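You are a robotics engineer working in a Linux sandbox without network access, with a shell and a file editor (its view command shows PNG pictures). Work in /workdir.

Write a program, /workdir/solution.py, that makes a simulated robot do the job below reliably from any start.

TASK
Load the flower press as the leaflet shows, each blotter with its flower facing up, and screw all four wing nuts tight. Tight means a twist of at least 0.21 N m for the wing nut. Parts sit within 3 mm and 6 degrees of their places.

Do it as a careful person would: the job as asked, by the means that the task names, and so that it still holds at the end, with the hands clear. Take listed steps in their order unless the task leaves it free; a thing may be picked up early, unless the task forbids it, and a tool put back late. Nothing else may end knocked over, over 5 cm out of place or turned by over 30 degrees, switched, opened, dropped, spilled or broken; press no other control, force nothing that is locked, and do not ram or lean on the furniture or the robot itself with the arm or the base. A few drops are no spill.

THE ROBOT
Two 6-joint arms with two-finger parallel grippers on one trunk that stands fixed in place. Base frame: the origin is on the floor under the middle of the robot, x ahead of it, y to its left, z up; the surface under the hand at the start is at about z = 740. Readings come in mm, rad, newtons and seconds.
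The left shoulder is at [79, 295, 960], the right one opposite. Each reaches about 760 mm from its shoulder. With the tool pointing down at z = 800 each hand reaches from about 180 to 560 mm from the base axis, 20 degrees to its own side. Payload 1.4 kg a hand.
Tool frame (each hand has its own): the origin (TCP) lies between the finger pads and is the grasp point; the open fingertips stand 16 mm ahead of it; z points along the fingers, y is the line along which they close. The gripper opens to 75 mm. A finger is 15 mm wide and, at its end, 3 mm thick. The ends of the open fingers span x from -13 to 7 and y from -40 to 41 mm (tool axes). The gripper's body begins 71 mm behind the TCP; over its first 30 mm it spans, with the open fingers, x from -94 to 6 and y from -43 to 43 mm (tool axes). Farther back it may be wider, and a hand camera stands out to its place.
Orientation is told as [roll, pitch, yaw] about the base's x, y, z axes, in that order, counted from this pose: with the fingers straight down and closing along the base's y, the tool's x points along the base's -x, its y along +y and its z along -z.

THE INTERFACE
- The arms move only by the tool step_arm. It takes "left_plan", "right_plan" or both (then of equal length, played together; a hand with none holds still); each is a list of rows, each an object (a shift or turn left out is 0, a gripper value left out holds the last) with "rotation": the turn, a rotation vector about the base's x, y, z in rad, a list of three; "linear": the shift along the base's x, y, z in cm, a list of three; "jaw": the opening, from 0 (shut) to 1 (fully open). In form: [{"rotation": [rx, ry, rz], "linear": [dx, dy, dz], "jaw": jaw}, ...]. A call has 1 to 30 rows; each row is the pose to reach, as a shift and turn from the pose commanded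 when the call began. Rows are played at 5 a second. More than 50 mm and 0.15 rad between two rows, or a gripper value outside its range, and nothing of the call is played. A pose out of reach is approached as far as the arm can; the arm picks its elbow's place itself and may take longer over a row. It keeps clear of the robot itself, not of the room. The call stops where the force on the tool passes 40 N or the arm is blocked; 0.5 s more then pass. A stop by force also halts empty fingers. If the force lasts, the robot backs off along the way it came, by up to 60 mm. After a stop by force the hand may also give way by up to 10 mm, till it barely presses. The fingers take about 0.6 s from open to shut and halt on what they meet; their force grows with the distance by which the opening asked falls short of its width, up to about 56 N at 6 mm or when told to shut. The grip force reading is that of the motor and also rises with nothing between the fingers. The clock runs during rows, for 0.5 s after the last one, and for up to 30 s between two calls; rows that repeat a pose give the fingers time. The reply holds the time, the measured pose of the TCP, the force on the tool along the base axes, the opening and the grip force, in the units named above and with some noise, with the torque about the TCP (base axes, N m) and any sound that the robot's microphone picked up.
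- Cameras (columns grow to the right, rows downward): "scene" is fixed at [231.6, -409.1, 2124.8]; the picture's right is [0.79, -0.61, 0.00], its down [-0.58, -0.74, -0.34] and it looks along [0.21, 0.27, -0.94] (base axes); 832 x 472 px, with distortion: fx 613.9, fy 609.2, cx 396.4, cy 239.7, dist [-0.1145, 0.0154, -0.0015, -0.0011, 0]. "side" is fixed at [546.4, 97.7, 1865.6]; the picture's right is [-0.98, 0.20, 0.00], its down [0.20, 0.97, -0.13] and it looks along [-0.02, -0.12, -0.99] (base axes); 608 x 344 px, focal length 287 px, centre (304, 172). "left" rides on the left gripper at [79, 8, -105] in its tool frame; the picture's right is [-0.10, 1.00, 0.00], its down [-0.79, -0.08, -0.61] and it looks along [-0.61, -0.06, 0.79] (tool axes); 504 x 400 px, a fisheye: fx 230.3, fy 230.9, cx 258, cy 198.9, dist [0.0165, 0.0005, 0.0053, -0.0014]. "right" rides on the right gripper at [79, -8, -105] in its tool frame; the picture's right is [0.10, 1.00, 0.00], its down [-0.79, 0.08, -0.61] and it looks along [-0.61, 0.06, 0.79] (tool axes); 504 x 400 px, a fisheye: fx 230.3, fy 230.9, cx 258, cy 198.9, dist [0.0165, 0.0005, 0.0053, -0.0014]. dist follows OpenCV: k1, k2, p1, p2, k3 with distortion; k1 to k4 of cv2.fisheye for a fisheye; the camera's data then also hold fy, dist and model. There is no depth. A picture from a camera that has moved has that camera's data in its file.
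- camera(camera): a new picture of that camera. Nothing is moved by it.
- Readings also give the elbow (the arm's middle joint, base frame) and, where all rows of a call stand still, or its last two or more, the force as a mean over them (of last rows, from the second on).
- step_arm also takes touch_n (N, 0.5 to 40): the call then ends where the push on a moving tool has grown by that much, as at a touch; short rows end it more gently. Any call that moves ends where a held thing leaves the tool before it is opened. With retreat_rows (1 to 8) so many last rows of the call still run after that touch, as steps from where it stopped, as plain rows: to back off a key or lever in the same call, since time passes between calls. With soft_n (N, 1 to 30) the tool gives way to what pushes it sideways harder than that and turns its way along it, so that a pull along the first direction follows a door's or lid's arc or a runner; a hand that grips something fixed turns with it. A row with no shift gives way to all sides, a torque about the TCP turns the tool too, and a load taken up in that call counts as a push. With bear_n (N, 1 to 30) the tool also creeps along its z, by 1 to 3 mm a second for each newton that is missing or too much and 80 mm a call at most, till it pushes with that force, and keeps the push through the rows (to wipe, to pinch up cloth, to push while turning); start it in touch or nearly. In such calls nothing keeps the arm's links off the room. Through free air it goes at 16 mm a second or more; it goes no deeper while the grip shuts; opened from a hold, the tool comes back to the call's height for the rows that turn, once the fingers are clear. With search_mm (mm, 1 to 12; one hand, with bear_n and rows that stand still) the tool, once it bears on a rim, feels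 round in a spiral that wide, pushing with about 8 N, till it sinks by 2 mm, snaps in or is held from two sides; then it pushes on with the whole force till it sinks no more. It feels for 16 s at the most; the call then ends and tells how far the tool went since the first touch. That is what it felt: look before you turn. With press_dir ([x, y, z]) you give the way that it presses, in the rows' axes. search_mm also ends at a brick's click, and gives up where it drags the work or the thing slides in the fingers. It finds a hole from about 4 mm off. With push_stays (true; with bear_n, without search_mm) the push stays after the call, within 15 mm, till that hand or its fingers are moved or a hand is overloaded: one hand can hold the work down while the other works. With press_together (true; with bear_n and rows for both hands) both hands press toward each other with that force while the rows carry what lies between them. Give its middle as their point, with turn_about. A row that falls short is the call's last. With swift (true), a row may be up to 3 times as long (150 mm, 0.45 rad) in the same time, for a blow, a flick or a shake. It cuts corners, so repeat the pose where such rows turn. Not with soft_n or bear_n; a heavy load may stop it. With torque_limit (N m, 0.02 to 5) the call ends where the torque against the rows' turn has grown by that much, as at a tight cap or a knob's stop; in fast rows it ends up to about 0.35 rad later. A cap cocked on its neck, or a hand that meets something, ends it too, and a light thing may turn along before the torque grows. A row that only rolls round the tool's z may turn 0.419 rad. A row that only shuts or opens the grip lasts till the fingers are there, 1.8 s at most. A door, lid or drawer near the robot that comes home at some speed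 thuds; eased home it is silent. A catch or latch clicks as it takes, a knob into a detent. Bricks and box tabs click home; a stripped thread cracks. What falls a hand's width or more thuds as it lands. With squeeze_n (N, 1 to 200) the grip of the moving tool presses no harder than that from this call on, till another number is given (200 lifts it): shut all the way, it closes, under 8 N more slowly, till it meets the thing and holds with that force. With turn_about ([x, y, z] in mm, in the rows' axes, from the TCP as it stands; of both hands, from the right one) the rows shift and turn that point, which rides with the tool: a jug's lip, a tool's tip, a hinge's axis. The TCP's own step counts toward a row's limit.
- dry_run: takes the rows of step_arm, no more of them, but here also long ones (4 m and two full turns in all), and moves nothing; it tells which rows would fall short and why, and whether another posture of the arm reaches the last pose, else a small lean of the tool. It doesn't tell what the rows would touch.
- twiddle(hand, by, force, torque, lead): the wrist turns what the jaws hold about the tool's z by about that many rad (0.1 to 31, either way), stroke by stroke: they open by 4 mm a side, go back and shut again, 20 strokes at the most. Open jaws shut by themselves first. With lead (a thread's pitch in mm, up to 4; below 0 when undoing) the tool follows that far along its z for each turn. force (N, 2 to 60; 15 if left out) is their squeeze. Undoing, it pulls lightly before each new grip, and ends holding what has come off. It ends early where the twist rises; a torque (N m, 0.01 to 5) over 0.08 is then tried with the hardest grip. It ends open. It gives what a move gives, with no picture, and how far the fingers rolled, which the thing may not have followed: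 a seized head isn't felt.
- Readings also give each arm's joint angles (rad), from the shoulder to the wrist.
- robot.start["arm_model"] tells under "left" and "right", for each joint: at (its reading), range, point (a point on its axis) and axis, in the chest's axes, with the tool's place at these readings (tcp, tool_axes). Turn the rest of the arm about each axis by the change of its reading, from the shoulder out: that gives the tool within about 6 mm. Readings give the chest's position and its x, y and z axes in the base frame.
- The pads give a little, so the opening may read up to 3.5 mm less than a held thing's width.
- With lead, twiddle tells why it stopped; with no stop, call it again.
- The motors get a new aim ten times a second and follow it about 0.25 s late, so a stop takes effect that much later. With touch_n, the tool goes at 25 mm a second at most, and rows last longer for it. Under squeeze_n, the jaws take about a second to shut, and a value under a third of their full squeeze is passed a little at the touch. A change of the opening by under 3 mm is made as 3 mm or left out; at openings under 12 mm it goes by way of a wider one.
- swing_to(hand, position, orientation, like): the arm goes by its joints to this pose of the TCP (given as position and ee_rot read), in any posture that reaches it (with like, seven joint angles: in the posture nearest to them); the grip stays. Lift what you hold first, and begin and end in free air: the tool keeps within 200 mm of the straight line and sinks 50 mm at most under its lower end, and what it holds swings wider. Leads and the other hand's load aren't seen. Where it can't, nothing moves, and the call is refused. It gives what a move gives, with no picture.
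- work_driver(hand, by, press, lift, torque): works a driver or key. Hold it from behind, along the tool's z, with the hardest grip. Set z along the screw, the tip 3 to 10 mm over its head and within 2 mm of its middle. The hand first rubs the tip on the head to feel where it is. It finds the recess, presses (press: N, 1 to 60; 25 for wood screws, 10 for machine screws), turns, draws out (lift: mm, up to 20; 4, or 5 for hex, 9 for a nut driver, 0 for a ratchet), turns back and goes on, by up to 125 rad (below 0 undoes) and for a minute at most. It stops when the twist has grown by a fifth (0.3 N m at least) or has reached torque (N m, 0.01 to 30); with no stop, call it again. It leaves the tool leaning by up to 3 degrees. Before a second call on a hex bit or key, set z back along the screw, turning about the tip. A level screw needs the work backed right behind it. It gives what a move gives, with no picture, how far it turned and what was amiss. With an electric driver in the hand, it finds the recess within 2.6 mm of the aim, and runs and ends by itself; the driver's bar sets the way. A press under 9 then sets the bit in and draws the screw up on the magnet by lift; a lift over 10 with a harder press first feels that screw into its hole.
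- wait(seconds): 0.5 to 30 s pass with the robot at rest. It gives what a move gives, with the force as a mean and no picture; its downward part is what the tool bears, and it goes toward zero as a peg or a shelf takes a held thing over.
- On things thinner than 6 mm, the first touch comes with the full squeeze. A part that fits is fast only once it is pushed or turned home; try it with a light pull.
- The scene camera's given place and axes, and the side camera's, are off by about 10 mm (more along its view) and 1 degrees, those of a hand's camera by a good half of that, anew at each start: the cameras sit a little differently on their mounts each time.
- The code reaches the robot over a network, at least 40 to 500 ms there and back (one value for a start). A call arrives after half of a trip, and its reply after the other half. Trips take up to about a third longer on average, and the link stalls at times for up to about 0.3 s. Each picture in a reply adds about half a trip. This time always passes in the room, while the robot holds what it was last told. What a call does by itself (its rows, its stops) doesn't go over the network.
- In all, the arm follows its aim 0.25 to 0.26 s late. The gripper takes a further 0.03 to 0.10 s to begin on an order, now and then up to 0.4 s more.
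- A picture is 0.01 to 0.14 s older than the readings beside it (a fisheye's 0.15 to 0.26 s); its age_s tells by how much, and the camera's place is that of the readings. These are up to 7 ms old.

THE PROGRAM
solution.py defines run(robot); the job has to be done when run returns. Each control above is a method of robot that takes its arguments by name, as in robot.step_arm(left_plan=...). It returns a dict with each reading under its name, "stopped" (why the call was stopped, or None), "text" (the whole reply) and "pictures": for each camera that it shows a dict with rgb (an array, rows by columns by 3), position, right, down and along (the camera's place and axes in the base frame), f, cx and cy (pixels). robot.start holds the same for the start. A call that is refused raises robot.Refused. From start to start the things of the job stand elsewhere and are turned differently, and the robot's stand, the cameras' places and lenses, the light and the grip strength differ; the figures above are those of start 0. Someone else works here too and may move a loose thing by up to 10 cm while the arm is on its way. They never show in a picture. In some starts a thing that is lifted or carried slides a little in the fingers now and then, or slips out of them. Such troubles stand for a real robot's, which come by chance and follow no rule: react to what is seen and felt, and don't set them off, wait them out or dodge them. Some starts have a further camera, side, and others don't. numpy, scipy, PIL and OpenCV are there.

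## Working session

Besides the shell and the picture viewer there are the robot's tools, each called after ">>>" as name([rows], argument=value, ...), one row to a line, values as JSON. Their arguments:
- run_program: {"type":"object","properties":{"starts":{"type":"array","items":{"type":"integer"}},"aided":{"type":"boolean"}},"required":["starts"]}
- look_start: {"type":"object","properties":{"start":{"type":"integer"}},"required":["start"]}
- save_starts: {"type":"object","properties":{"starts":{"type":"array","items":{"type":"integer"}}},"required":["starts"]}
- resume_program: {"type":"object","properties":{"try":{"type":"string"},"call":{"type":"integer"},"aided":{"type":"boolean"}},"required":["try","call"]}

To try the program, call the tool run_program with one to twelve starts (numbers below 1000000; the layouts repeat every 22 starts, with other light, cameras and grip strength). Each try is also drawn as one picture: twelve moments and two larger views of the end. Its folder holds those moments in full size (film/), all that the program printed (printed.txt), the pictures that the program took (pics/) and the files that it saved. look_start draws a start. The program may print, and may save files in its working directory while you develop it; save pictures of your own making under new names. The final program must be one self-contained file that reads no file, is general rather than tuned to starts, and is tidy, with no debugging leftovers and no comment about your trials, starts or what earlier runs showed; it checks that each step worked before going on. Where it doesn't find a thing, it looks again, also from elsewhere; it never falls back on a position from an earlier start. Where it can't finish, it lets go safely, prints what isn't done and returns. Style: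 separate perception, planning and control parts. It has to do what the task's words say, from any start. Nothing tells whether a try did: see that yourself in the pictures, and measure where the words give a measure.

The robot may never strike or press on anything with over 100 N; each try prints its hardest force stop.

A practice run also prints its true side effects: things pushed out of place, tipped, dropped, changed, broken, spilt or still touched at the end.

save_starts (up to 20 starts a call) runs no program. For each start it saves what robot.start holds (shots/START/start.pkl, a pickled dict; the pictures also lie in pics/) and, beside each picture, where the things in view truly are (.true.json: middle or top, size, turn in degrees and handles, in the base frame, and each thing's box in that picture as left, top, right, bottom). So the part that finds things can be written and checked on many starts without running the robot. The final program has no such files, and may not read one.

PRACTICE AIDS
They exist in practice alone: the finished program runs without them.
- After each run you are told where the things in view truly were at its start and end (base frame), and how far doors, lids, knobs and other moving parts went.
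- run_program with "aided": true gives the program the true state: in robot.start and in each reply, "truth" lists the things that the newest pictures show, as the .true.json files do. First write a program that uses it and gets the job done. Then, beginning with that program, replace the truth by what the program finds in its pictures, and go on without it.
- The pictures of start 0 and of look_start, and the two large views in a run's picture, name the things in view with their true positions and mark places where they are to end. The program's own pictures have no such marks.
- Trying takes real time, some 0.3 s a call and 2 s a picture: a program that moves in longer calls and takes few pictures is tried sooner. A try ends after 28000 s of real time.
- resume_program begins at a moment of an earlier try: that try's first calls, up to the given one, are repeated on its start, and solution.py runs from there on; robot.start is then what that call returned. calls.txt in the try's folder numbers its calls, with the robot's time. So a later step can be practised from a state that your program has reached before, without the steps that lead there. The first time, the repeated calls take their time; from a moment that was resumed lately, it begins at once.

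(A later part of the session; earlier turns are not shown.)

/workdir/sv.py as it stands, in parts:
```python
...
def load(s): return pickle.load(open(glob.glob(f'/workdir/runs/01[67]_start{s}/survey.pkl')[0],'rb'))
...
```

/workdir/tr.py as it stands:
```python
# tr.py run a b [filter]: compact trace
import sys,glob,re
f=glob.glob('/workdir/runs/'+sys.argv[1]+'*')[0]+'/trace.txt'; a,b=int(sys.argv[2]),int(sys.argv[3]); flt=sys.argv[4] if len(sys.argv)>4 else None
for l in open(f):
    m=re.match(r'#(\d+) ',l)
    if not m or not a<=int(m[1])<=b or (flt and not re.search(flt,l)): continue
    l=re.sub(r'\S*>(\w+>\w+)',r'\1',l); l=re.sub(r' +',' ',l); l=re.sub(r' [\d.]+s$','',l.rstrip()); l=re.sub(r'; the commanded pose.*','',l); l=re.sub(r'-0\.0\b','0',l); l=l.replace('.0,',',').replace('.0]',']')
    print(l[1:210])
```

```bash
cd /workdir && cat src/p3b_finder.py; cat t2.py; cat n7.py; cat off.py; cat ed.py
```

```text
# ======================================================================================
# Perception: finding the things whose place isn't known
# ======================================================================================

class Finder:
    """Brings views into the scene: follows the known things, drops those that are gone and finds missing ones.

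    Each of its searches gives candidates for one kind of thing, as a pose and its deviations, the best first.
    """

    CELL = 2.5
    LEAST_SEEN, LEAST_SUPPORT = 10.0, 0.28

    def __init__(self, scene):
        self.scene = scene
        self.linked, self.found_by, self.inspected = False, {}, {}

    @staticmethod
    def _good_support(body):
        return {"tray": 0.5, "base": 0.42, "nut": 0.45, "felt": 0.55}.get(body.kind, 0.65)

    def borne_out(self, body):
        """Whether the last view showed the body where it is thought to be."""
        return body.found and body.seen > self.LEAST_SEEN and body.support > self.LEAST_SUPPORT

    def observe(self, view, arm, seek=()):
        """Takes in a view, and seeks the missing things of these kinds in it."""
        scene = self.scene
        for body in scene.loose():
            scene.loosen(body, spread(0.3, 0, 0, 0.003) if body is scene.base else spread(0.1, 0, 0, 0.0005))
        bodies = [body for body in scene.known() if self.linked or self.found_by[body] is arm]
        self._follow(view, arm, bodies)
        for body in bodies:
            if body.carrier in (None, arm) and body.seen > self.LEAST_SEEN and np.linalg.norm(body.position - view.eye) < 300:
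                if body.support < self._good_support(body):
                    self._reconsider(view, arm, body)
                body.misses = body.misses + 1 if body.support < 0.22 else 0
                if body.misses >= 2 and body.carrier is None:
                    scene.lose(body)
        for kind in dict.fromkeys(INVENTORY):
            if kind in seek and scene.missing(kind):
                self._discover(view, arm, kind)

    def _follow(self, view, arm, bodies):
        """Fits the known things to the view; if they fit badly as a whole, the arm may be further off than thought."""
        scene, memento = self.scene, self.scene.memento()
        support = scene.absorb(view, arm, bodies)
        if support < 0.5:
            scene.go_back(memento)
            scene.unsettle(arm, 2.8)
            if scene.absorb(view, arm, bodies, support + 0.1) < support + 0.1:
                scene.go_back(memento)
                scene.absorb(view, arm, bodies)

    def link(self, view, arm):
        """Ties the two arms' estimates together, by an observed view of the base that the other arm has found."""
        scene, memento = self.scene, self.scene.memento()
        for pose, deviations in self._search_base(view, arm):
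            scene.impose_sighting(scene.base, arm, pose, deviations)
            self.linked = self._fit(view, arm, scene.base, self._good_support(scene.base))
        if not self.linked:
            scene.go_back(memento)

    def _fit(self, view, arm, body, least_support):
        return self.scene.absorb(view, arm, self.scene.riding_on(body), least_support) >= least_support and self.borne_out(body)

    def _reconsider(self, view, arm, body):
        """Tries other poses for a body that fits badly, and keeps one if it fits much better."""
        scene, memento, seen, support = self.scene, self.scene.memento(), body.seen, body.support
        options, fits = [(body.pose, body.freedom)], [(support + 0.12, support, seen, memento)]
        if body.carrier is None and body.kind not in BRASS:
            body.found = False
            options += [option for option in self._search(view, arm, body.kind)
                        if np.linalg.norm(option[0][:3, 3] - body.position) < (130 if support < 0.22 else 40)][:1]
            body.found = True
        elif body.carrier and body.kind == "nut":
            pinch = apply(body.pose, UP * WING_TIP_Z)
            options += [(swung(body.pose, pinch, arm.pose[:3, 1] * angle), body.freedom / 2) for angle in (-0.8, -0.4, 0.4, 0.8)]
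        for pose, deviations in options:
            if body.carrier:
                scene.reset(body, pose, deviations, arm)
            else:
                scene.sight(body, arm, pose, deviations)
            if self._fit(view, arm, body, self._good_support(body) - 0.1):
                fits.append((body.support, body.support, body.seen, scene.memento()))
            scene.go_back(memento)
        _, body.support, body.seen, best = max(fits, key=lambda fit: fit[0])
        scene.go_back(best)
        view.pose = arm.pose @ arm.mount

    def _discover(self, view, arm, kind):
        new = list(zip(self.scene.missing(kind), self._search(view, arm, kind)))
        for body, (pose, deviations) in new:
            self.scene.sight(body, arm, pose, deviations)
            self.found_by[body] = arm
        for body, _ in new:
            body.found = self._fit(view, arm, body, self._good_support(body) - 0.15)

    def _search(self, view, arm, kind):
        if kind == "tray":
            return self._search_tray(view, arm)
        if not self.scene.known("tray"):
            return []
        if kind == "base":
            return self._search_base(view, arm)
        return self._search_brass(view, arm, kind) if kind in BRASS else self._search_plates(view, arm, kind)

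    def _in_bounds(self, position):
        """Whether a loose thing can be there; behind the trays stands the leaflet with its pictures of them."""
        trays = self.scene.known("tray")
        if len(trays) < 2:
            return all(np.abs(apply(inverse(trays[0].pose), position)[:2]) < [TRAY_X, TRAY_Y])
        xs, ys, _ = np.array([tray.position for tray in trays]).T
        return position[0] < xs.max() + TRAY_X + 60 and ys.min() - TRAY_Y - 110 < position[1] < ys.max() + TRAY_Y + 110

    def _unexplained(self, view, arm, kinds):
        """An image that is 1 where the picture shows neither the hand nor a known thing of these kinds."""
        image = view.past_hand(arm).copy()
        for body in self.scene.known(*kinds):
            for part in body.parts:
                outline = view.project(apply(body.pose, part))
                if np.ptp(outline, axis=0).max() < view.size[0]:
                    fill_outline(image, outline, 0)
        return cv2.erode(image, np.ones((5, 5)))

    def _placements(self, view, marks, yaws, least):
        """Poses on the table, best first, at which weighted marks cover high values of their images.

        Each mark is an image, points at one height in the thing's frame, and their weights.
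        """
        xs, ys = view.eye[0] + np.arange(-120, 400, self.CELL), view.eye[1] + np.arange(-380, 380, self.CELL)
        scores = np.zeros((len(yaws), len(xs), len(ys)), np.float32)
        for image, points, weights in marks:
            flat = view.sample(view.project(grid(xs, ys, TABLE_Z + points[0, 2])), image.astype(np.float32))
            half = int(np.linalg.norm(points[:, :2], axis=1).max() / self.CELL) + 1
            for score, yaw in zip(scores, yaws):
                kernel = np.zeros((2 * half + 1,) * 2, np.float32)
                cells = np.round((points @ turn(UP * yaw).T)[:, :2] / self.CELL).astype(int) + half
                np.add.at(kernel, tuple(cells.T), weights)
                score += cv2.filter2D(flat, -1, kernel, borderType=cv2.BORDER_CONSTANT)
        best = scores.max(0)
        while best.max() > least:
            i, j = np.unravel_index(best.argmax(), best.shape)
            yield level_pose(xs[i], ys[j], TABLE_Z, yaws[scores[:, i, j].argmax()])
            best[max(i - 24, 0):i + 25, max(j - 16, 0):j + 17] = 0

    @staticmethod
    def _border_mark(image, edges, inward=4.0, outward=5.0):
        """A mark that rewards the image just inside the edges and penalises it just outside."""
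        points = np.vstack([edges.points - inward * edges.outward, edges.points + outward * edges.outward])
        return image, points, np.repeat([1.0, -1.0], len(edges.points)) / len(edges.points)

    def _search_tray(self, view, arm):
        """Seeks a tray by its lining; the end with the small parts faces the robot's middle."""
        image = view.mask_of("lining") * self._unexplained(view, arm, ["tray"])
        mark = self._border_mark(image, Edges.rectangle(TRAY_X, TRAY_Y, TRAY_HEIGHT, "lining"), 6.0, 8.0)
        return [(pose @ level_pose(0, 0, 0, np.pi * (pose[1, 3] < 0)), spread(15, 0, 0, 0.06))
                for pose in itertools.islice(self._placements(view, [mark], np.arange(-0.3, 0.31, 0.025), 0.33), 1)]

    def _search_plates(self, view, arm, kind):
        """Seeks plates at the height of the trays, and once the press is in use at its heights too."""
        image = (view.mask_of(kind) - 0.5) * self._unexplained(view, arm, [kind])
        for level in (TRAY_REST, 30.0, 50.0, STUD_TOP)[:4 if self.scene.base.found else 1]:
            edges = Edges.rectangle(PLATE_LENGTH / 2, PLATE_WIDTH / 2, level + THICKNESS[kind], kind)
            marks = [self._border_mark(image, edges), self._border_mark(image * 0.5, edges, 11.0, 9.0)]
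            found = []
            for pose in self._placements(view, marks, np.arange(-1.56, 1.57, 0.06), 0.85) if (image > 0).sum() > 400 else ():
                if self._in_bounds(pose[:3, 3]):
                    pose, deviations = self._plate_at_rest(view, kind, raised(pose, level + underside(kind)))
                    if abs(pose[2, 3] - TABLE_Z - level - underside(kind)) < 16:
                        found.append((pose, deviations))
            if found:
                return found
        return []

    def _plate_at_rest(self, view, kind, pose):
        """A plate's pose, moved along the line of sight onto what bears it, and its deviations."""
        seated = view.on_level(pose[:3, 3], TABLE_Z + TRAY_REST + underside(kind))
        for tray in self.scene.known("tray"):
            x, y, _ = apply(inverse(tray.pose), seated)
            if abs(x) < 12 and np.abs(y - PLATE_SEATS_Y).min() < 9 and abs(wrap(yaw_of(pose) - yaw_of(tray.pose), np.pi)) < 0.15:
                return make_pose(seated, pose[:3, :3]), spread(3, 0.1, 0.001, 0.05)
        under = grid(np.arange(4, PLATE_LENGTH - 3, 2), np.arange(4, PLATE_WIDTH - 3, 2), 0) - [PLATE_LENGTH / 2, PLATE_WIDTH / 2, 0]
        heights = self.scene.relief().height(apply(pose, under))
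        position = view.on_level(pose[:3, 3], (heights.max() + np.percentile(heights, 90)) / 2 + underside(kind))
        deviations = spread(4, 0.2, 0.002, 0.05) if np.ptp(heights) < 1 else np.array([4, 4, 4, 0.2, 0.12, 0.05])
        return make_pose(position, pose[:3, :3]), deviations

    def _search_base(self, view, arm):
        """Seeks the base by its outline, and by its studs or the top plates on it."""
        base, free = self.scene.base, self._unexplained(view, arm, ["tray"])
        logs = cv2.GaussianBlur(np.log(view.rgb + 12), (0, 0), 1.0)
        edginess = np.clip(np.linalg.norm(np.dstack(np.gradient(logs, axis=(0, 1))), axis=2) / 0.05, 0, 1)
        marks = [self._border_mark(edginess * free, base.edges[0], 0.0, -9.0)]
        plates = sorted((body for body in self.scene.riding_on(base) if body.kind in PLATES), key=lambda body: body.local[2, 3])
        tops = {body.local[1, 3] > 0: body for body in plates}.values()
        for top in tops:
            edges = Edges(apply(top.local, top.edges[0].points), top.edges[0].outward @ top.local[:3, :3].T, top.kind)
            marks.append(self._border_mark(view.mask_of(top.kind) * free / len(tops), edges))
        blueness = cv2.morphologyEx(logs[..., 2] - logs[..., 0], cv2.MORPH_TOPHAT, np.ones((17, 17)))
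        steel = cv2.dilate(np.clip((blueness - 0.08) / 0.12, 0, 1), np.ones((3, 3)))
        for z in () if plates else np.linspace(BASE_HEIGHT + 6, STUD_TOP - 4, 4):
            studs = np.array([stud_tip(*stud) for stud in STUDS]) + UP * (z - STUD_TOP)
            marks.append((steel * free, np.vstack([studs, studs + [0, 12, 0], studs - [0, 12, 0]]), np.repeat([2, -1, -1], 4) / 32))
        placements = self._placements(view, marks, yaw_of(base.pose) + np.arange(-0.6, 0.61, 0.03), 0.75)
        return [(pose, spread(4, 0, 0, 0.04)) for pose in placements if self._in_bounds(pose[:3, 3])][:1]

    def _search_brass(self, view, arm, kind):
        evidence = self.brass_evidence(view, arm)
        blobs = cv2.morphologyEx((evidence > 0.3).astype(np.uint8), cv2.MORPH_CLOSE, np.ones((3, 3)))
        _, _, statistics, centres = cv2.connectedComponentsWithStats(blobs)
        relief, found = self.scene.relief(), []
        for area, centre in zip(statistics[1:, cv2.CC_STAT_AREA], centres[1:]):
            line = view.eye + view.rays(centre) * np.arange(40.0, 330.0)[:, None]
            for spot in line[line[:, 2] < relief.height(line) + 6][:1]:
                if 50 < area * (np.linalg.norm(spot - view.eye) / view.focal[0]) ** 2 < 1200 and self._in_bounds(spot):
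                    found.append(self.identify([(view, evidence)], spot))
        found = sorted((result for result in found if result[1] == kind and result[0] > 0.3), key=lambda result: -result[0])
        return [result[2:] for index, result in enumerate(found)
                if all(np.linalg.norm(result[2][:3, 3] - better[2][:3, 3]) > 12 for better in found[:index])]

    def brass_evidence(self, view, arm):
        """An image that is 1 on brass, below 0 on other things, and 0 on the hand, known brass and the yellow flower."""
        view.blockers = self.scene.blockers()
        return ((1.6 * view.likeness(view.rgb, "brass") - 0.6) * self._unexplained(view, arm, BRASS + ("yellow",))).astype(np.float32)

    def identify(self, sightings, spot, thorough=False):
        """What brass thing lies near the spot and how, from views with their evidence: score, kind, pose, deviations."""
        cell = 0.8
        across = np.arange(-40, 41) * cell
        ground = float(np.percentile(self.scene.relief().height(spot + grid(across[33:48], across[33:48], 0)), 30))
        plane = grid(spot[0] + across, spot[1] + across, ground + 6)
        patches = []
        for view, evidence in sightings:
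            patch = view.sample(view.project(plane), evidence)
            in_sight = view.unhidden(plane.reshape(-1, 3)).reshape(patch.shape)
            patches.append(np.where(in_sight | (patch > 0), patch, 0.3 * patch))

        def overlap(kind, pose, slack):
            """The brass that the thing's outline explains at its best shift, that per area, and the shifted pose."""
            sums, area = 0, 0
            for (view, _), patch in zip(sightings, patches):
                stencil = np.zeros(patch.shape, np.float32)
                for part in BRASS_PARTS[kind]:
                    fill_outline(stencil, (view.on_level(apply(pose, part), ground + 6) - plane[0, 0])[:, 1::-1] / cell, 1.0)
                matches = cv2.matchTemplate(cv2.copyMakeBorder(patch, *[slack] * 4, cv2.BORDER_CONSTANT), stencil, cv2.TM_CCORR)
                sums, area = sums + 0.3 * matches + 0.7 * cv2.dilate(matches, np.ones((5, 5))), area + stencil.sum()
            shift = (np.array(np.unravel_index(sums.argmax(), sums.shape)) - slack) * cell
            return sums.max(), sums.max() / max(area, 1), shifted(pose, np.r_[shift, 0])

        results = []
        for kind, pose, likelihood in self._brass_rests(spot, ground, thorough):
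            on_peg = likelihood > 1
            explained, share, pose = overlap(kind, pose, 5 if on_peg else 14)
            deviations = spread(1.5, 0.1, 0.002, 0.15) if on_peg else spread(2, 1.0, 0.15, 0.15)
            deviations[5] *= kind == "nut"
            results.append((explained * likelihood, share, kind, pose, deviations))
        return max(results, key=lambda result: result[0])[1:]

    def adopt(self, sightings, arm, spot, body):
        """Enters the missing body as what these views, the last of them the arm's present one, show at the spot."""
        spot = self.identify(sightings, spot)[2][:3, 3]
        share, kind, pose, deviations = self.identify(sightings, spot, thorough=True)
        if share < 0.25 or kind != body.kind:
            return False
        self.scene.sight(body, arm, pose, deviations * 0.6)
        self.scene.absorb(sightings[-1][0], arm, [body], self.LEAST_SUPPORT)
        self.inspected[body] = body.position
        return True

    def is_settled(self, body):
        """Whether a loose brass thing sits on a peg, or has been inspected where it lies."""
        pegs = [apply(tray.pose, [x, SMALL_PARTS_Y, TRAY_REST]) for tray in self.scene.known("tray") for x in PEGS_X[body.kind]]
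        places = (pegs if lean_of(body.pose) < 0.05 else []) + [self.inspected.get(body, np.zeros(3))]
        return np.linalg.norm(places - body.position, axis=1).min() < 4

    def find_wings(self, view, arm, nut):
        """Finds anew how a nut on its stud is turned; False if it isn't to be seen there."""
        scene, pose, fits = self.scene, nut.pose, []
        for yaw in np.arange(8) * np.pi / 8:
            memento = scene.memento()
            scene.reset(nut, pose @ level_pose(0, 0, 0, yaw), spread(0.15, 1.5, 0.003, 0.15), scene.base)
            scene.absorb(view, arm, [nut], 0.0)
            fits.append((nut.support, nut.seen, scene.memento()))
            scene.go_back(memento)
        nut.support, nut.seen, best = max(fits, key=lambda fit: fit[0])
        if self.borne_out(nut):
            scene.go_back(best)
        view.pose = arm.pose @ arm.mount
        return self.borne_out(nut)

    def _brass_rests(self, spot, ground, propped_too):
        """The ways in which a washer or a nut can rest near the spot: kind, pose and likelihood, which is over 1 on a peg."""
        yaws = np.arange(24) * np.pi / 12
        tilts = [("nut", lean, 0.0, 1.0) for lean in NUT_REST_LEANS] + [("washer", 0.0, 0.0, 1.0)]
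        if propped_too:
            tilts += [("nut", lean, roll, 0.93) for lean in (0.5, 1.0, 1.3, 1.57, 1.85, 2.13, 2.6) for roll in (-0.7, -0.35, 0, 0.35, 0.7)]
            tilts += [("washer", lean, 0.0, 0.93) for lean in (0.3, 0.6)]
        for (kind, lean, roll, likelihood), yaw in itertools.product(tilts, yaws):
            rotation = turn(UP * yaw) @ turn([0, lean, 0]) @ turn(UP * roll)
            yield kind, make_pose([*spot[:2], ground - (np.vstack(BRASS_PARTS[kind]) @ rotation[2]).min()], rotation), likelihood
        for tray, kind in itertools.product(self.scene.known("tray"), BRASS):
            for peg in apply(tray.pose, [[x, SMALL_PARTS_Y, TRAY_REST + (kind == "washer")] for x in PEGS_X[kind]]):
                if np.linalg.norm(peg - spot) < 15:
                    yield from ((kind, level_pose(*peg, yaw), 1.1) for yaw in yaws[:12 if kind == "nut" else 1])


from off import *
import re
for s in (44,45,48,53,55,58):
    r='028_start%d'%s
    L=open(rundir(r)+'/trace.txt').read().split('\n'); done=0
    for i,l in enumerate(L):
        if 'PICK nut' in l and 'lean0' not in l and int(re.search(r'lean(\d+)',l)[1])>30:
            n=[int(k.split()[0][1:]) for k in L[i:] if ' look ' in k][0]
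            sc,fd,arm,view=before(r,n)
            for m in sc.inventory: m.strayed=False
            p=np.array(eval(re.search(r'\[.*?\]',l)[0])); b=min(sc.loose('nut'),key=lambda b:np.linalg.norm(b.position-p))
            t=time.time(); G=grasps_of(sc,b); t=time.time()-t
            o='%d #%d %s lean%.0f roll%.0f old:%s'%(s,n,p,np.degrees(lean_of(b.pose)),np.degrees(np.arcsin(b.pose[2,1])),re.search(r'pitch\S+',l)[0])
            if G:
                g=G[0]; o+=' | %d p%.2f lift%.1f ahead%.0f firm%.2f sl%d hub%d gr%d left%.2f %.1fs'%(len(G),g.pitch,g.lift,g.ahead,g.firmness,g.slack,g.by_hub,g.grounded,g.unrest_left(),t)
                b.local=inverse(g.pose)@b.pose; b.carrier=g.arm; g.arm.opening=g.width; t=time.time()
                goal=plan_putting_down(sc,g.arm,b,np.array([330,sc.base.position[1]+210*g.arm.side]),[],[])
                if goal is not None: o+=' put %s p%.2f y%.2f lean%.0f ok%d %.1fs'%(goal[:2,3].round(),np.arcsin(-goal[2,0]),heading_of(goal),np.degrees(lean_of(goal@b.local)),can_be_righted(sc,sc.relief(b),goal@b.local),time.time()-t)
            print(o); done+=1
            if done>=5: break
from dev import *
import time
START=pickle.load(open('/workdir/shots/8/start.pkl','rb')); sc=Scene(START); arm=sc.arms['left']
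for pitch in (-0.72,-0.6,0.9):
  print('pitch',pitch,'(yaw ranges in deg with room>.05, left arm)')
  for y in (0,80,160,240,320,400):
    row=[]
    for x in (260,290,320,350,380,410):
        ys=np.arange(-180,181,15); ok=np.array([arm.room(tool_pose([x,y,758],np.radians(a),pitch),tool_pose([x,y,818],np.radians(a),pitch))>0.05 for a in ys])
        lab,n=ndimage.label(ok); row.append(','.join('%d:%d'%(ys[lab==k][0],ys[lab==k][-1]) for k in range(1,n+1)).ljust(20))
    print('%4d'%y,*row)
t=time.time(); [arm.room(tool_pose([300,200,800])) for _ in range(100)]; print((time.time()-t)*10,'ms per room')
"""offline: rebuild scene/finder as they stood before a look"""
import glob,json,os,sys,time
from dev import *
def rundir(r): return glob.glob('/workdir/runs/'+r+'*')[0]
def looks(r): return sorted(int(os.path.basename(f)[1:5]) for f in glob.glob(rundir(r)+'/c/l*.pkl'))
def cams(r): return [int(l.split()[0]) for l in open(rundir(r)+'/calls.txt') if 'camera' in l]
def picture(r,n):
    d=rundir(r); fs=sorted((f for f in glob.glob(d+'/pics/*.png') if not os.path.basename(f).startswith('000')),key=lambda f:int(os.path.basename(f).split('_')[0]))
    f=fs[cams(r).index(n)]; p=json.load(open(f[:-4]+'.json')); p['rgb']=cv2.imread(f)[...,::-1]; return p,os.path.basename(f).split('_')[1][:-4]
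START=pickle.load(open('/workdir/shots/8/start.pkl','rb'))
def before(r,n):
    sc=Scene(START); tri,ms=pickle.load(open(rundir(r)+'/c/l%04d.pkl'%n,'rb'))[:2]
    C=np.zeros(sc.covariance.shape); C[np.triu_indices(len(C))]=tri; sc.covariance=C+np.triu(C,1).T
    for m,d in zip(sc.members,ms):
        for k,v in d.items(): setattr(m,k,(None if v is None else sc.members[v]) if k=='carrier' else v)
    for m in sc.inventory: m.boxes,m.edges=shape_of(m.kind)
    fd=Finder(sc); fd.linked=True; p,h=picture(r,n); arm=sc.arms[h]
    return sc,fd,arm,sc.view_from(arm,p)
def truth(r,n):
    for l in open(rundir(r)+'/truth.jsonl'):
        k,T=json.loads(l)
        if k==n: return [dict(name=a,centre=np.array(b),yaw=c,tilt=d) for a,b,c,d in T]
def sup(sc): return ' '.join('%s%.2f'%(b.kind[:2],b.support) for b in sc.known() if b.seen>10)
def sub(f,a,b):
    f=[g for g in __import__('glob').glob('/workdir/src/*.py') if g.split('/')[-1].split('_')[0]==f][0] if len(f)<4 else f
    s=open(f).read(); assert s.count(a)==1,(f,a[:70],s.count(a)); open(f,'w').write(s.replace(a,b))
```

```bash
cd /workdir && ls runs | tail -14; for r in runs/033_*; do echo "== $r"; grep -E "PICK nut|PUT nut|SETBACK|INSPECT|STEP" $r/trace.txt | sed -E 's/\S*>(\w+>\w+)/\1/' | cut -c1-150 | head -0; done; python tr.py 033_start79 0 9999 'PICK|PUT|SETBACK|STEP|!!' | head -70
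```

```text
032_start6
032_start8
033_start66
033_start67
033_start68
033_start69
033_start70
033_start71
033_start75
033_start76
033_start77
033_start79
033_start80
033_start81
== runs/033_start66
== runs/033_start67
== runs/033_start68
== runs/033_start69
== runs/033_start70
== runs/033_start71
== runs/033_start75
== runs/033_start76
== runs/033_start77
== runs/033_start79
== runs/033_start80
== runs/033_start81
36 STEP right nuts t=71 real=89 cpu=9
72 mv r 18 [434.6,-28.7,859.2] w5.3 F [-3,-2,-0] T-0.03 travel>move !! None ['row 1 (row 1: joint 4 at its end (1 is at the shoulder); short by 8.0 mm and 0.0 rad)']
85 PICK nut [654,-238,747] lean90 R pitch0.63 along0 lift0.0 firm1.00 slack13 width8.0 ahead0 head0.23 HUB
100 PUT nut [352.8,-224.4,746.7] lean92 roll-2 pitch0.86 yaw-0.00 low740.3 tips744.3
108 PICK nut [351,-226,747] lean90 R pitch-0.63 along0 lift3.0 firm1.00 slack13 width30.9 ahead-1 head1.61 gr
119 mv r 30 [350.7,-226.4,867.3] w0.0 F [-2,-3,0] T-0.01 travel>move !! stopped in row 5 (right hand): the held thing left the tool
120 SETBACK the right hand stopped in row 5 (right hand): the held thing left the tool travel>move
128 PICK nut [325,-190,745] lean124 R pitch-0.00 along0 lift4.3 firm1.00 slack13 width31.0 ahead0 head-0.32 gr
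142 PUT nut [350.8,-225.5,747.9] lean121 roll-2 pitch-0.12 yaw-0.79 low742.1 tips740.6
151 PICK nut [350,-225,745] lean123 R pitch-0.00 along0 lift4.2 firm1.00 slack13 width31.0 ahead0 head-0.77 gr
165 PUT nut [335.2,-226.1,747.9] lean122 roll-3 pitch-0.12 yaw-0.79 low741.8 tips740.1
174 PICK nut [335,-226,745] lean123 R pitch-0.00 along0 lift4.2 firm1.00 slack13 width31.0 ahead0 head-0.77 gr
188 PUT nut [334.8,-225.3,747.7] lean122 roll-2 pitch-0.12 yaw-0.79 low741.7 tips739.9
197 PICK nut [334,-225,745] lean124 R pitch-0.00 along0 lift4.3 firm1.00 slack13 width31.0 ahead0 head-0.78 gr
211 PUT nut [334,-226.1,747.6] lean121 roll-1 pitch-0.12 yaw-0.78 low741.9 tips740.0
220 PICK nut [333,-226,745] lean123 R pitch-0.72 along0 lift6.2 firm0.99 slack13 width31.0 ahead-1 head2.36 gr
236 mv r 2 [336.1,-220.4,769] w0.0 F [-1,0,-1] T0.01 pick>set_opening !! stopped in row 2 (right hand): the force on the tool passed its limit at 40 N (the readings are from after the stop)
237 mv r 3 [336.1,-220.4,768.9] w0.0 F [0,1,1] T0.01 set_opening>_find_command !! None ['stops so far: 1, the hardest at 40 N']
237 SETBACK the right hand stopped in row 2 (right hand): the force on the tool passed its limit at 40 N (the readings are from after the stop) pick>set_opening
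238 mv r 4 [336.1,-220.4,768.9] w0.0 F [-0,1,-0] T0.05 free_hands>_withdraw !! None ['stops so far: 1, the hardest at 40 N']
239 mv r 2 [336.9,-219.9,769] w9.9 F [-0,0,0] T0.00 _withdraw>set_opening !! None ['stops so far: 1, the hardest at 40 N']
240 mv r 12 [335.9,-221.8,864.6] w9.9 F [1,-0,-1] T-0.04 rise>shift !! None ['stops so far: 1, the hardest at 40 N']
241 mv r 20 [334.4,-229.8,829.7] w74.9 F [-1,1,-0] T-0.04 travel>move !! None ['stops so far: 1, the hardest at 40 N']
243 mv r 19 [331.6,-229.4,830.6] w74.9 F [1,0,-0] T-0.01 travel>move !! None ['stops so far: 1, the hardest at 40 N']
245 mv r 12 [332.9,-232.4,829.5] w74.9 F [0,0,1] T-0.02 travel>move !! None ['stops so far: 1, the hardest at 40 N']
246 PICK nut [343,-225,746] lean90 R pitch-0.63 along0 lift3.0 firm1.00 slack13 width31.0 ahead-3 head1.26 gr
247 mv r 18 [347.9,-219.5,823.4] w43.9 F [-3,-3,2] T0.00 travel>move !! None ['stops so far: 1, the hardest at 40 N']
249 mv r 7 [349.1,-218,793.2] w43.9 F [-1,1,0] T0.04 pick>descend !! None ['stops so far: 1, the hardest at 40 N']
251 mv r 7 [348.4,-223.9,777.2] w43.9 F [-0,-0,1] T0.01 settle>descend !! None ['stops so far: 1, the hardest at 40 N']
252 mv r 8 [348.5,-223,765.3] w43.9 F [-1,0,3] T0.00 settle>descend !! None ['stops so far: 1, the hardest at 40 N']
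253 mv r 9 [350.1,-221.3,765.1] w43.9 F [-0,0,2] T0.00 settle>descend !! None ['stops so far: 1, the hardest at 40 N']
255 mv r 2 [350.2,-221.3,765.1] w30.0 F [1,0,2] T-0.04 pick>set_opening !! None ['stops so far: 1, the hardest at 40 N']
256 mv r 11 [349.2,-222.6,788.4] w30.0 F [1,1,-1] T-0.01 _set_aside>pick !! None ['stops so far: 1, the hardest at 40 N']
258 mv r 30 [342.3,-227.3,862.4] w30.0 F [-1,0,3] T0.01 travel>move !! None ['stops so far: 1, the hardest at 40 N']
259 mv r 6 [337.8,-227.1,794.4] w30.0 F [1,-1,-2] T0.03 travel>move !! None ['stops so far: 1, the hardest at 40 N']
261 mv r 8 [337,-228.9,760] w30.0 F [-0,-1,1] T0.00 put_down>descend !! None ['stops so far: 1, the hardest at 40 N']
262 mv r 8 [343.9,-228.5,749.9] w30.0 F [-2,1,2] T-0.05 put_down>descend !! None ['stops so far: 1, the hardest at 40 N']
262 PUT nut [353.4,-224.7,748] lean7 roll2 pitch0.91 yaw-0.00 low739.3 tips740.1
263 mv r 2 [344,-228.4,749.3] w43.9 F [-2,1,4] T-0.04 put_down>set_opening !! None ['stops so far: 1, the hardest at 40 N']
264 mv r 8 [341.2,-230.4,797.6] w43.9 F [-1,0,-2] T-0.01 put_down>shift !! None ['stops so far: 1, the hardest at 40 N']
265 mv r 25 [354.5,-229.2,829.3] w74.9 F [-0,0,0] T-0.01 travel>move !! None ['stops so far: 1, the hardest at 40 N']
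267 mv r 19 [351.3,-225,828.3] w74.9 F [1,1,0] T-0.04 travel>move !! None ['stops so far: 1, the hardest at 40 N']
269 mv r 12 [352.2,-227.1,828.5] w74.9 F [-1,-0,0] T0.03 travel>move !! None ['stops so far: 1, the hardest at 40 N']
270 PICK nut [435,-21,747] lean93 R pitch0.09 along0 lift1.4 firm1.00 slack13 width30.0 ahead0 head-0.10 gr
271 mv r 15 [439.9,-24.2,820.1] w42.9 F [0,-0,1] T0.03 travel>move !! None ['stops so far: 1, the hardest at 40 N']
273 mv r 6 [439.7,-25.2,790.9] w42.9 F [0,-1,-0] T0.00 pick>descend !! None ['stops so far: 1, the hardest at 40 N']
275 mv r 8 [440.6,-27.8,772.4] w42.9 F [-2,-0,1] T-0.02 settle>descend !! None ['stops so far: 1, the hardest at 40 N']
276 mv r 8 [441,-29.2,757.6] w42.9 F [-3,-0,2] T0.00 settle>descend !! None ['stops so far: 1, the hardest at 40 N']
278 mv r 2 [441.2,-28.9,757.8] w30.4 F [2,2,3] T-0.02 pick>set_opening !! None ['stops so far: 1, the hardest at 40 N']
279 mv r 11 [437.7,-31.1,779.3] w30.0 F [1,1,-2] T0.01 _set_aside>pick !! None ['stops so far: 1, the hardest at 40 N']
281 mv r 20 [295.8,-170.2,800.8] w30.0 F [1,0,0] T0.00 travel>move !! None ['stops so far: 1, the hardest at 40 N']
283 mv r 8 [293.6,-171.3,766.8] w30.0 F [-2,-0,0] T0.00 put_down>descend !! None ['stops so far: 1, the hardest at 40 N']
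284 mv r 8 [297.5,-170.5,756.6] w30.4 F [-2,-1,4] T0.02 put_down>descend !! None ['stops so far: 1, the hardest at 40 N']
284 PUT nut [292.3,-164.9,746.5] lean94 roll0 pitch0.06 yaw0.00 low740.1 tips740.6
285 mv r 2 [298.2,-167.9,756.5] w44.2 F [-1,0,3] T-0.04 put_down>set_opening !! None ['stops so far: 1, the hardest at 40 N']
286 mv r 8 [294.8,-170.8,800.2] w44.2 F [0,0,-1] T-0.02 put_down>shift !! None ['stops so far: 1, the hardest at 40 N']
287 mv r 24 [297.1,-166.6,828.5] w74.9 F [0,1,1] T-0.03 travel>move !! None ['stops so far: 1, the hardest at 40 N']
289 mv r 19 [291.3,-165.8,828.1] w74.9 F [0,1,1] T-0.02 travel>move !! None ['stops so far: 1, the hardest at 40 N']
291 mv r 12 [296.8,-165,827.9] w74.9 F [0,-0,0] T0.01 travel>move !! None ['stops so far: 1, the hardest at 40 N']
292 PICK nut [291,-166,746] lean90 R pitch-0.63 along0 lift3.1 firm1.00 slack13 width30.9 ahead-1 head-0.33 gr
293 mv r 16 [297.7,-170.4,822.6] w43.9 F [-0,0,1] T0.01 travel>move !! None ['stops so far: 1, the hardest at 40 N']
295 mv r 6 [297.2,-171.8,790.8] w43.9 F [-0,-1,1] T-0.04 pick>descend !! None ['stops so far: 1, the hardest at 40 N']
297 mv r 7 [299.3,-170.8,775.3] w43.9 F [-0,0,-0] T0.01 settle>descend !! None ['stops so far: 1, the hardest at 40 N']
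298 mv r 8 [299,-169.2,764.9] w43.9 F [-1,-1,2] T0.06 settle>descend !! None ['stops so far: 1, the hardest at 40 N']
299 mv r 4 [298.5,-169.6,764.9] w43.9 F [1,1,2] T0.15 settle>descend !! None ['stops so far: 1, the hardest at 40 N']
300 mv r 4 [298.7,-168.4,764.8] w43.9 F [1,1,2] T0.11 settle>descend !! None ['stops so far: 1, the hardest at 40 N']
301 mv r 4 [298.8,-168.7,764.8] w43.9 F [2,-1,3] T0.12 settle>descend !! None ['stops so far: 1, the hardest at 40 N']
303 mv r 4 [298.6,-168.9,764.4] w43.9 F [0,1,3] T0.01 settle>descend !! None ['stops so far: 1, the hardest at 40 N']
304 mv r 2 [298.2,-168.4,764] w30.0 F [2,0,3] T0.00 pick>set_opening !! None ['stops so far: 1, the hardest at 40 N']
305 mv r 11 [296,-170.4,767.9] w9.2 F [1,1,-1] T-0.01 _set_aside>pick !! stopped in row 6 (right hand): the held thing left the toolTraceback (most recent call last):
  File "/workdir/tr.py", line 8, in <module>
    print(l[1:210])
    ~~~~~^^^^^^^^^^
BrokenPipeError: [Errno 32] Broken pipe
```

```bash
cd /workdir && python tr.py 033_start79 305 9999 'PICK|PUT|SETBACK|STEP|blocked' 2>/dev/null| cut -c1-200 | head -40; grep -n "blocked" runs/033_start79/trace.txt | head -3; cat runs/033_start79/printed.txt | head -20; sed -n 1,400p runs/033_start79/calls.txt | tail -3
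```

```text
306 SETBACK the right hand stopped in row 6 (right hand): the held thing left the tool _set_aside>pick
315 PICK nut [242,-136,746] lean124 R pitch-0.00 along0 lift4.2 firm1.00 slack13 width31.0 ahead0 head1.23 gr
329 PUT nut [363.3,-390.3,747.5] lean121 roll-1 pitch-0.12 yaw0.78 low742.0 tips739.5
337 PICK nut [363,-392,745] lean124 R pitch-0.72 along0 lift6.2 firm0.92 slack13 width31.0 ahead-1 head-2.35 gr
338 mv r 30 [377.6,-359.6,865.6] w43.9 F [2,0,0] T0.01 travel>move !! stopped in row 30 (right hand): the arm was blocked
339 SETBACK the right hand stopped in row 30 (right hand): the arm was blocked travel>move
346 PICK nut [363,-392,745] lean125 R pitch-0.00 along0 lift4.3 firm1.00 slack13 width31.0 ahead0 head0.79 gr
360 PUT nut [335.2,-405.3,747.6] lean121 roll-2 pitch-0.12 yaw0.79 low741.8 tips739.4
368 PICK nut [335,-406,746] lean124 R pitch-0.00 along0 lift4.2 firm1.00 slack13 width31.0 ahead0 head0.69 gr
382 PUT nut [336.2,-404.8,747.1] lean121 roll-2 pitch-0.12 yaw0.79 low741.2 tips739.5
390 PICK nut [336,-406,746] lean124 R pitch-0.72 along0 lift6.2 firm0.95 slack13 width31.0 ahead-1 head-2.37 gr
391 mv r 30 [337.8,-349.8,900] w43.9 F [2,0,1] T0.03 travel>move !! stopped in row 27 (right hand): the arm was blocked
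392 SETBACK the right hand stopped in row 27 (right hand): the arm was blocked travel>move
399 PICK nut [336,-405,745] lean123 R pitch-0.00 along0 lift4.2 firm1.00 slack13 width31.0 ahead0 head0.77 gr
414 PUT nut [334.2,-405.3,747.1] lean121 roll-1 pitch-0.12 yaw0.78 low741.5 tips739.3
422 PICK nut [334,-406,745] lean124 R pitch-0.72 along0 lift6.2 firm0.98 slack13 width31.0 ahead-1 head-2.37 gr
423 mv r 30 [333.9,-355,892.4] w43.9 F [2,0,0] T-0.01 travel>move !! stopped in row 24 (right hand): the arm was blocked
424 SETBACK the right hand stopped in row 24 (right hand): the arm was blocked travel>move
431 PICK nut [334,-406,745] lean123 R pitch-0.00 along0 lift4.2 firm1.00 slack13 width31.0 ahead0 head0.77 gr
445 PUT nut [334.3,-404.5,747.2] lean120 roll-1 pitch-0.13 yaw0.79 low741.6 tips739.6
453 PICK nut [334,-406,745] lean124 R pitch-0.00 along0 lift4.3 firm1.00 slack13 width31.0 ahead0 head0.79 gr
467 PUT nut [335.7,-404.6,747.6] lean122 roll-1 pitch-0.12 yaw0.78 low741.9 tips739.5
475 PICK nut [335,-404,745] lean124 R pitch-0.00 along0 lift4.3 firm1.00 slack13 width31.0 ahead0 head0.79 gr
489 PUT nut [334.1,-405.9,746.7] lean120 roll-1 pitch-0.12 yaw0.78 low741.2 tips739.4
497 PICK nut [334,-407,745] lean124 R pitch-0.00 along0 lift4.3 firm1.00 slack13 width31.0 ahead0 head0.78 gr
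511 PUT nut [335.3,-405.5,747.9] lean122 roll-1 pitch-0.12 yaw0.78 low742.1 tips739.4
519 PICK nut [336,-406,745] lean124 R pitch-0.72 along0 lift6.2 firm0.92 slack13 width31.0 ahead-1 head-2.36 gr
520 mv r 30 [333.5,-357.1,889.3] w43.9 F [2,0,1] T0.05 travel>move !! stopped in row 23 (right hand): the arm was blocked
521 SETBACK the right hand stopped in row 23 (right hand): the arm was blocked travel>move
528 PICK nut [335,-406,745] lean124 R pitch-0.00 along0 lift4.3 firm1.00 slack13 width31.0 ahead0 head0.79 gr
542 PUT nut [335.4,-404.5,747] lean120 roll-1 pitch-0.12 yaw0.78 low741.5 tips739.2
550 PICK nut [335,-405,745] lean124 R pitch-0.00 along0 lift4.3 firm1.00 slack13 width31.0 ahead0 head0.78 gr
564 PUT nut [334.9,-404.1,746.7] lean121 roll-1 pitch-0.12 yaw0.79 low741.1 tips739.1
572 PICK nut [334,-405,745] lean124 R pitch-0.72 along0 lift6.2 firm0.93 slack13 width31.0 ahead-1 head-2.37 gr
573 mv r 30 [333.9,-354.2,893.3] w43.9 F [2,0,0] T0.04 travel>move !! stopped in row 24 (right hand): the arm was blocked (forearm on something outside)
574 SETBACK the right hand stopped in row 24 (right hand): the arm was blocked (forearm on something outside) travel>move
581 PICK nut [334,-405,745] lean124 R pitch-0.00 along0 lift4.2 firm1.00 slack13 width31.0 ahead0 head0.77 gr
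595 PUT nut [335,-405.5,747.1] lean121 roll-1 pitch-0.12 yaw0.79 low741.6 tips739.1
603 PICK nut [335,-406,746] lean123 R pitch-0.72 along0 lift6.2 firm0.95 slack13 width31.0 ahead-1 head-2.37 gr
604 mv r 30 [333.2,-355.6,892.3] w43.9 F [1,0,1] T0.01 travel>move !! stopped in row 24 (right hand): the arm was blocked (forearm on something outside)
437:#338    mv r 30 [377.6,-359.6,865.6] w43.9 F [2,0,0] T0.01 _persist>_set_aside>pick>travel>move !! stopped in row 30 (right hand): the arm was blocked; the commanded pose is now the measured one ['the right forearm leant on something, up to 27 N', 'stops so far: 2, the hardest at 40 N', 'stopped in row 30 (right hand): the arm was blocked; the commanded pose is now the measured one']
439:#339 SETBACK the right hand stopped in row 30 (right hand): the arm was blocked _persist>_set_aside>pick>travel>move
509:#391    mv r 30 [337.8,-349.8,900.0] w43.9 F [2,0,1] T0.03 _persist>_set_aside>pick>travel>move !! stopped in row 27 (right hand): the arm was blocked; the commanded pose is now the measured one ['the right forearm leant on something, up to 33 N', 'stops so far: 3, the hardest at 40 N', 'stopped in row 27 (right hand): the arm was blocked; the commanded pose is now the measured one']
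While trying to right nuts: the right hand stopped in row 5 (right hand): the held thing left the tool.
While trying to right nuts: the right hand stopped in row 2 (right hand): the force on the tool passed its limit at 40 N (the readings are from after the stop).
While trying to right nuts: the right hand stopped in row 6 (right hand): the held thing left the tool.
While trying to right nuts: the right hand stopped in row 30 (right hand): the arm was blocked.
While trying to right nuts: the right hand stopped in row 27 (right hand): the arm was blocked.
While trying to right nuts: the right hand stopped in row 24 (right hand): the arm was blocked.
While trying to right nuts: the right hand stopped in row 23 (right hand): the arm was blocked.
While trying to right nuts: the right hand stopped in row 24 (right hand): the arm was blocked (forearm on something outside).
While trying to right nuts: the right hand stopped in row 24 (right hand): the arm was blocked (forearm on something outside).
While trying to right nuts: the right hand stopped in row 24 (right hand): the arm was blocked (forearm on something outside).
While trying to right nuts: the right hand stopped in row 30 (right hand): the arm was blocked (forearm on something outside).
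Not done: right nuts.
calls 738 clock 1718 real 2049
398 952.7 s step_arm
399 953.0 s camera
400 960.2 s step_arm
```

```bash
cd /workdir && python - <<'E'
import pickle,numpy as np
S=pickle.load(open('shots/8/start.pkl','rb'))
print(S['arm_model']['right'])
E
ls runs/033_start79/ runs/033_start79/film
```

```text
{'at': [-0.51976, 0.09146, 0.0, 1.80554, 1.24407, 1.5804, -0.51749], 'range': [[-2.58309, 3.01942], [-1.53589, 2.05949], [0.0, 0.0], [0.03491, 3.05433], [-1.53589, 1.53589], [0.03491, 3.10669], [-2.05949, 2.05949]], 'point': [[60.0, -300.0, -40.9], [77.4, -309.9, 0.0], [77.4, -309.9, 0.0], [98.3, -321.9, 262.9], [316.4, -446.7, 241.2], [350.7, -466.4, 167.3], [316.3, -447.0, 131.9]], 'axis': [[0.0, 0.0, 1.0], [0.4967, 0.8679, 0.0], [0.0, 0.0, 0.0], [0.4967, 0.8679, 0.0], [0.4967, 0.8679, 0.0], [-0.8679, 0.4967, -0.0006], [-0.0042, -0.0086, -1.0]], 'slides': [False, False, False, False, False, False, False], 'tcp': [271.7, -448.1, 1.1], 'tool_axes': [[-1.0, 0.0022, 0.0042], [0.0022, 1.0, -0.0086], [-0.0042, -0.0086, -1.0]]}
runs/033_start79/:
c
calls.txt
film
film.png
pics
printed.txt
s
solution.py
trace.txt
truth.jsonl

runs/033_start79/film:
00_0s.png
01_53s.png
02_95s.png
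03_171s.png
04_278s.png
05_391s.png
06_610s.png
07_795s.png
08_984s.png
09_1221s.png
10_1432s.png
11_1718s.png
```

View /workdir/runs/033_start79/film.png

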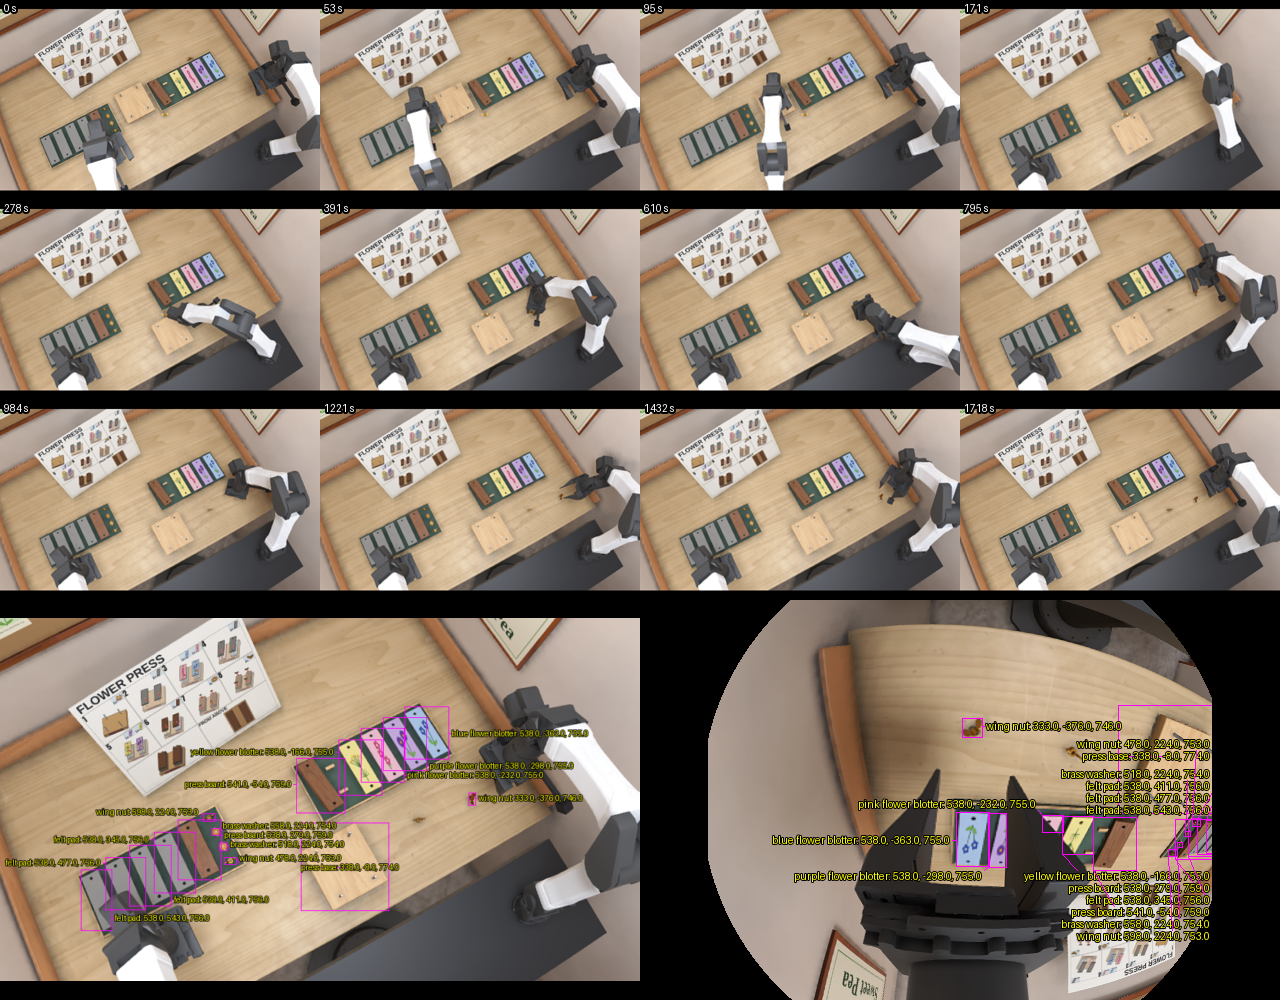

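```bash
cd /workdir && grep -l "leant" runs/*/trace.txt; grep -h -o "the [a-z]* [a-z]* leant on[^']*" runs/*/trace.txt | sort | uniq -c | sort -rn | head; grep -n " 33[6-9] \| 39[01] " runs/033_start79/calls.txt; sed -n 430,440p runs/033_start79/trace.txt | cut -c1-260
```

```text
runs/033_start66/trace.txt
runs/033_start79/trace.txt
      6 the right forearm leant on something, up to 6 N
      2 the right forearm leant on something, up to 30 N
      1 the right forearm leant on something, up to 9 N
      1 the right forearm leant on something, up to 5 N
      1 the right forearm leant on something, up to 40 N
      1 the right forearm leant on something, up to 37 N
      1 the right forearm leant on something, up to 36 N
      1 the right forearm leant on something, up to 34 N
      1 the right forearm leant on something, up to 33 N
      1 the right forearm leant on something, up to 27 N
#333 look r _persist>_set_aside>inspect>look_at | bas0.71 yel0.49 inn0.7/0.0 A68 0.1s
#334    mv r 19 [359.1,-389.4,828.4] w74.9 F [-0,0,1] T0.06 _persist>_set_aside>inspect>look_at>travel>move !! None ['stops so far: 1, the hardest at 40 N']
#335 look r _persist>_set_aside>inspect>look_at |  inn1.1/0.1 A83 0.2s
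#336    mv r 12 [359.0,-390.2,830.9] w74.9 F [-0,-1,0] T0.02 _persist>_set_aside>inspect>look_at>travel>move !! None ['stops so far: 1, the hardest at 40 N']
#337 look r _persist>_set_aside>inspect>look_at | boa0.16 inn0.4/0.1 A76 0.2s
#337 INSPECT nut [362.9,-391.5,745.5] lean124 roll-0 sup0.89
#337 PICK nut [363,-392,745] lean124 R pitch-0.72 along0 lift6.2 firm0.92 slack13 width31.0 ahead-1 head-2.35  gr
#338    mv r 30 [377.6,-359.6,865.6] w43.9 F [2,0,0] T0.01 _persist>_set_aside>pick>travel>move !! stopped in row 30 (right hand): the arm was blocked; the commanded pose is now the measured one ['the right forearm leant on something, up to 27 N', 'stops so fa
#339    mv r 3 [377.7,-359.5,865.6] w43.9 F [2,0,-0] T0.02 _persist>_set_aside>pick>travel>move>_find_command !! None ['stops so far: 2, the hardest at 40 N']
#339 SETBACK the right hand stopped in row 30 (right hand): the arm was blocked _persist>_set_aside>pick>travel>move
#340    mv r 30 [340.4,-370.2,863.5] w74.9 F [-4,1,-1] T0.01 _persist>inspect>look_at>travel>move !! None ['stops so far: 2, the hardest at 40 N']
```

```bash
cd /workdir && python - <<'E'
import cv2,numpy as np,glob
ims=[]
for s in range(22):
    f=glob.glob('shots/%d/pics/*scene*.png'%s)[0]; im=cv2.resize(cv2.imread(f),(416,236)); cv2.putText(im,str(s),(5,20),0,0.7,(0,0,255),2); ims.append(im)
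ims+= [0*ims[0]]*2
cv2.imwrite('v/a.png',np.vstack([np.hstack(ims[i:i+4]) for i in range(0,24,4)]))
E
```

```text
(no output)
```

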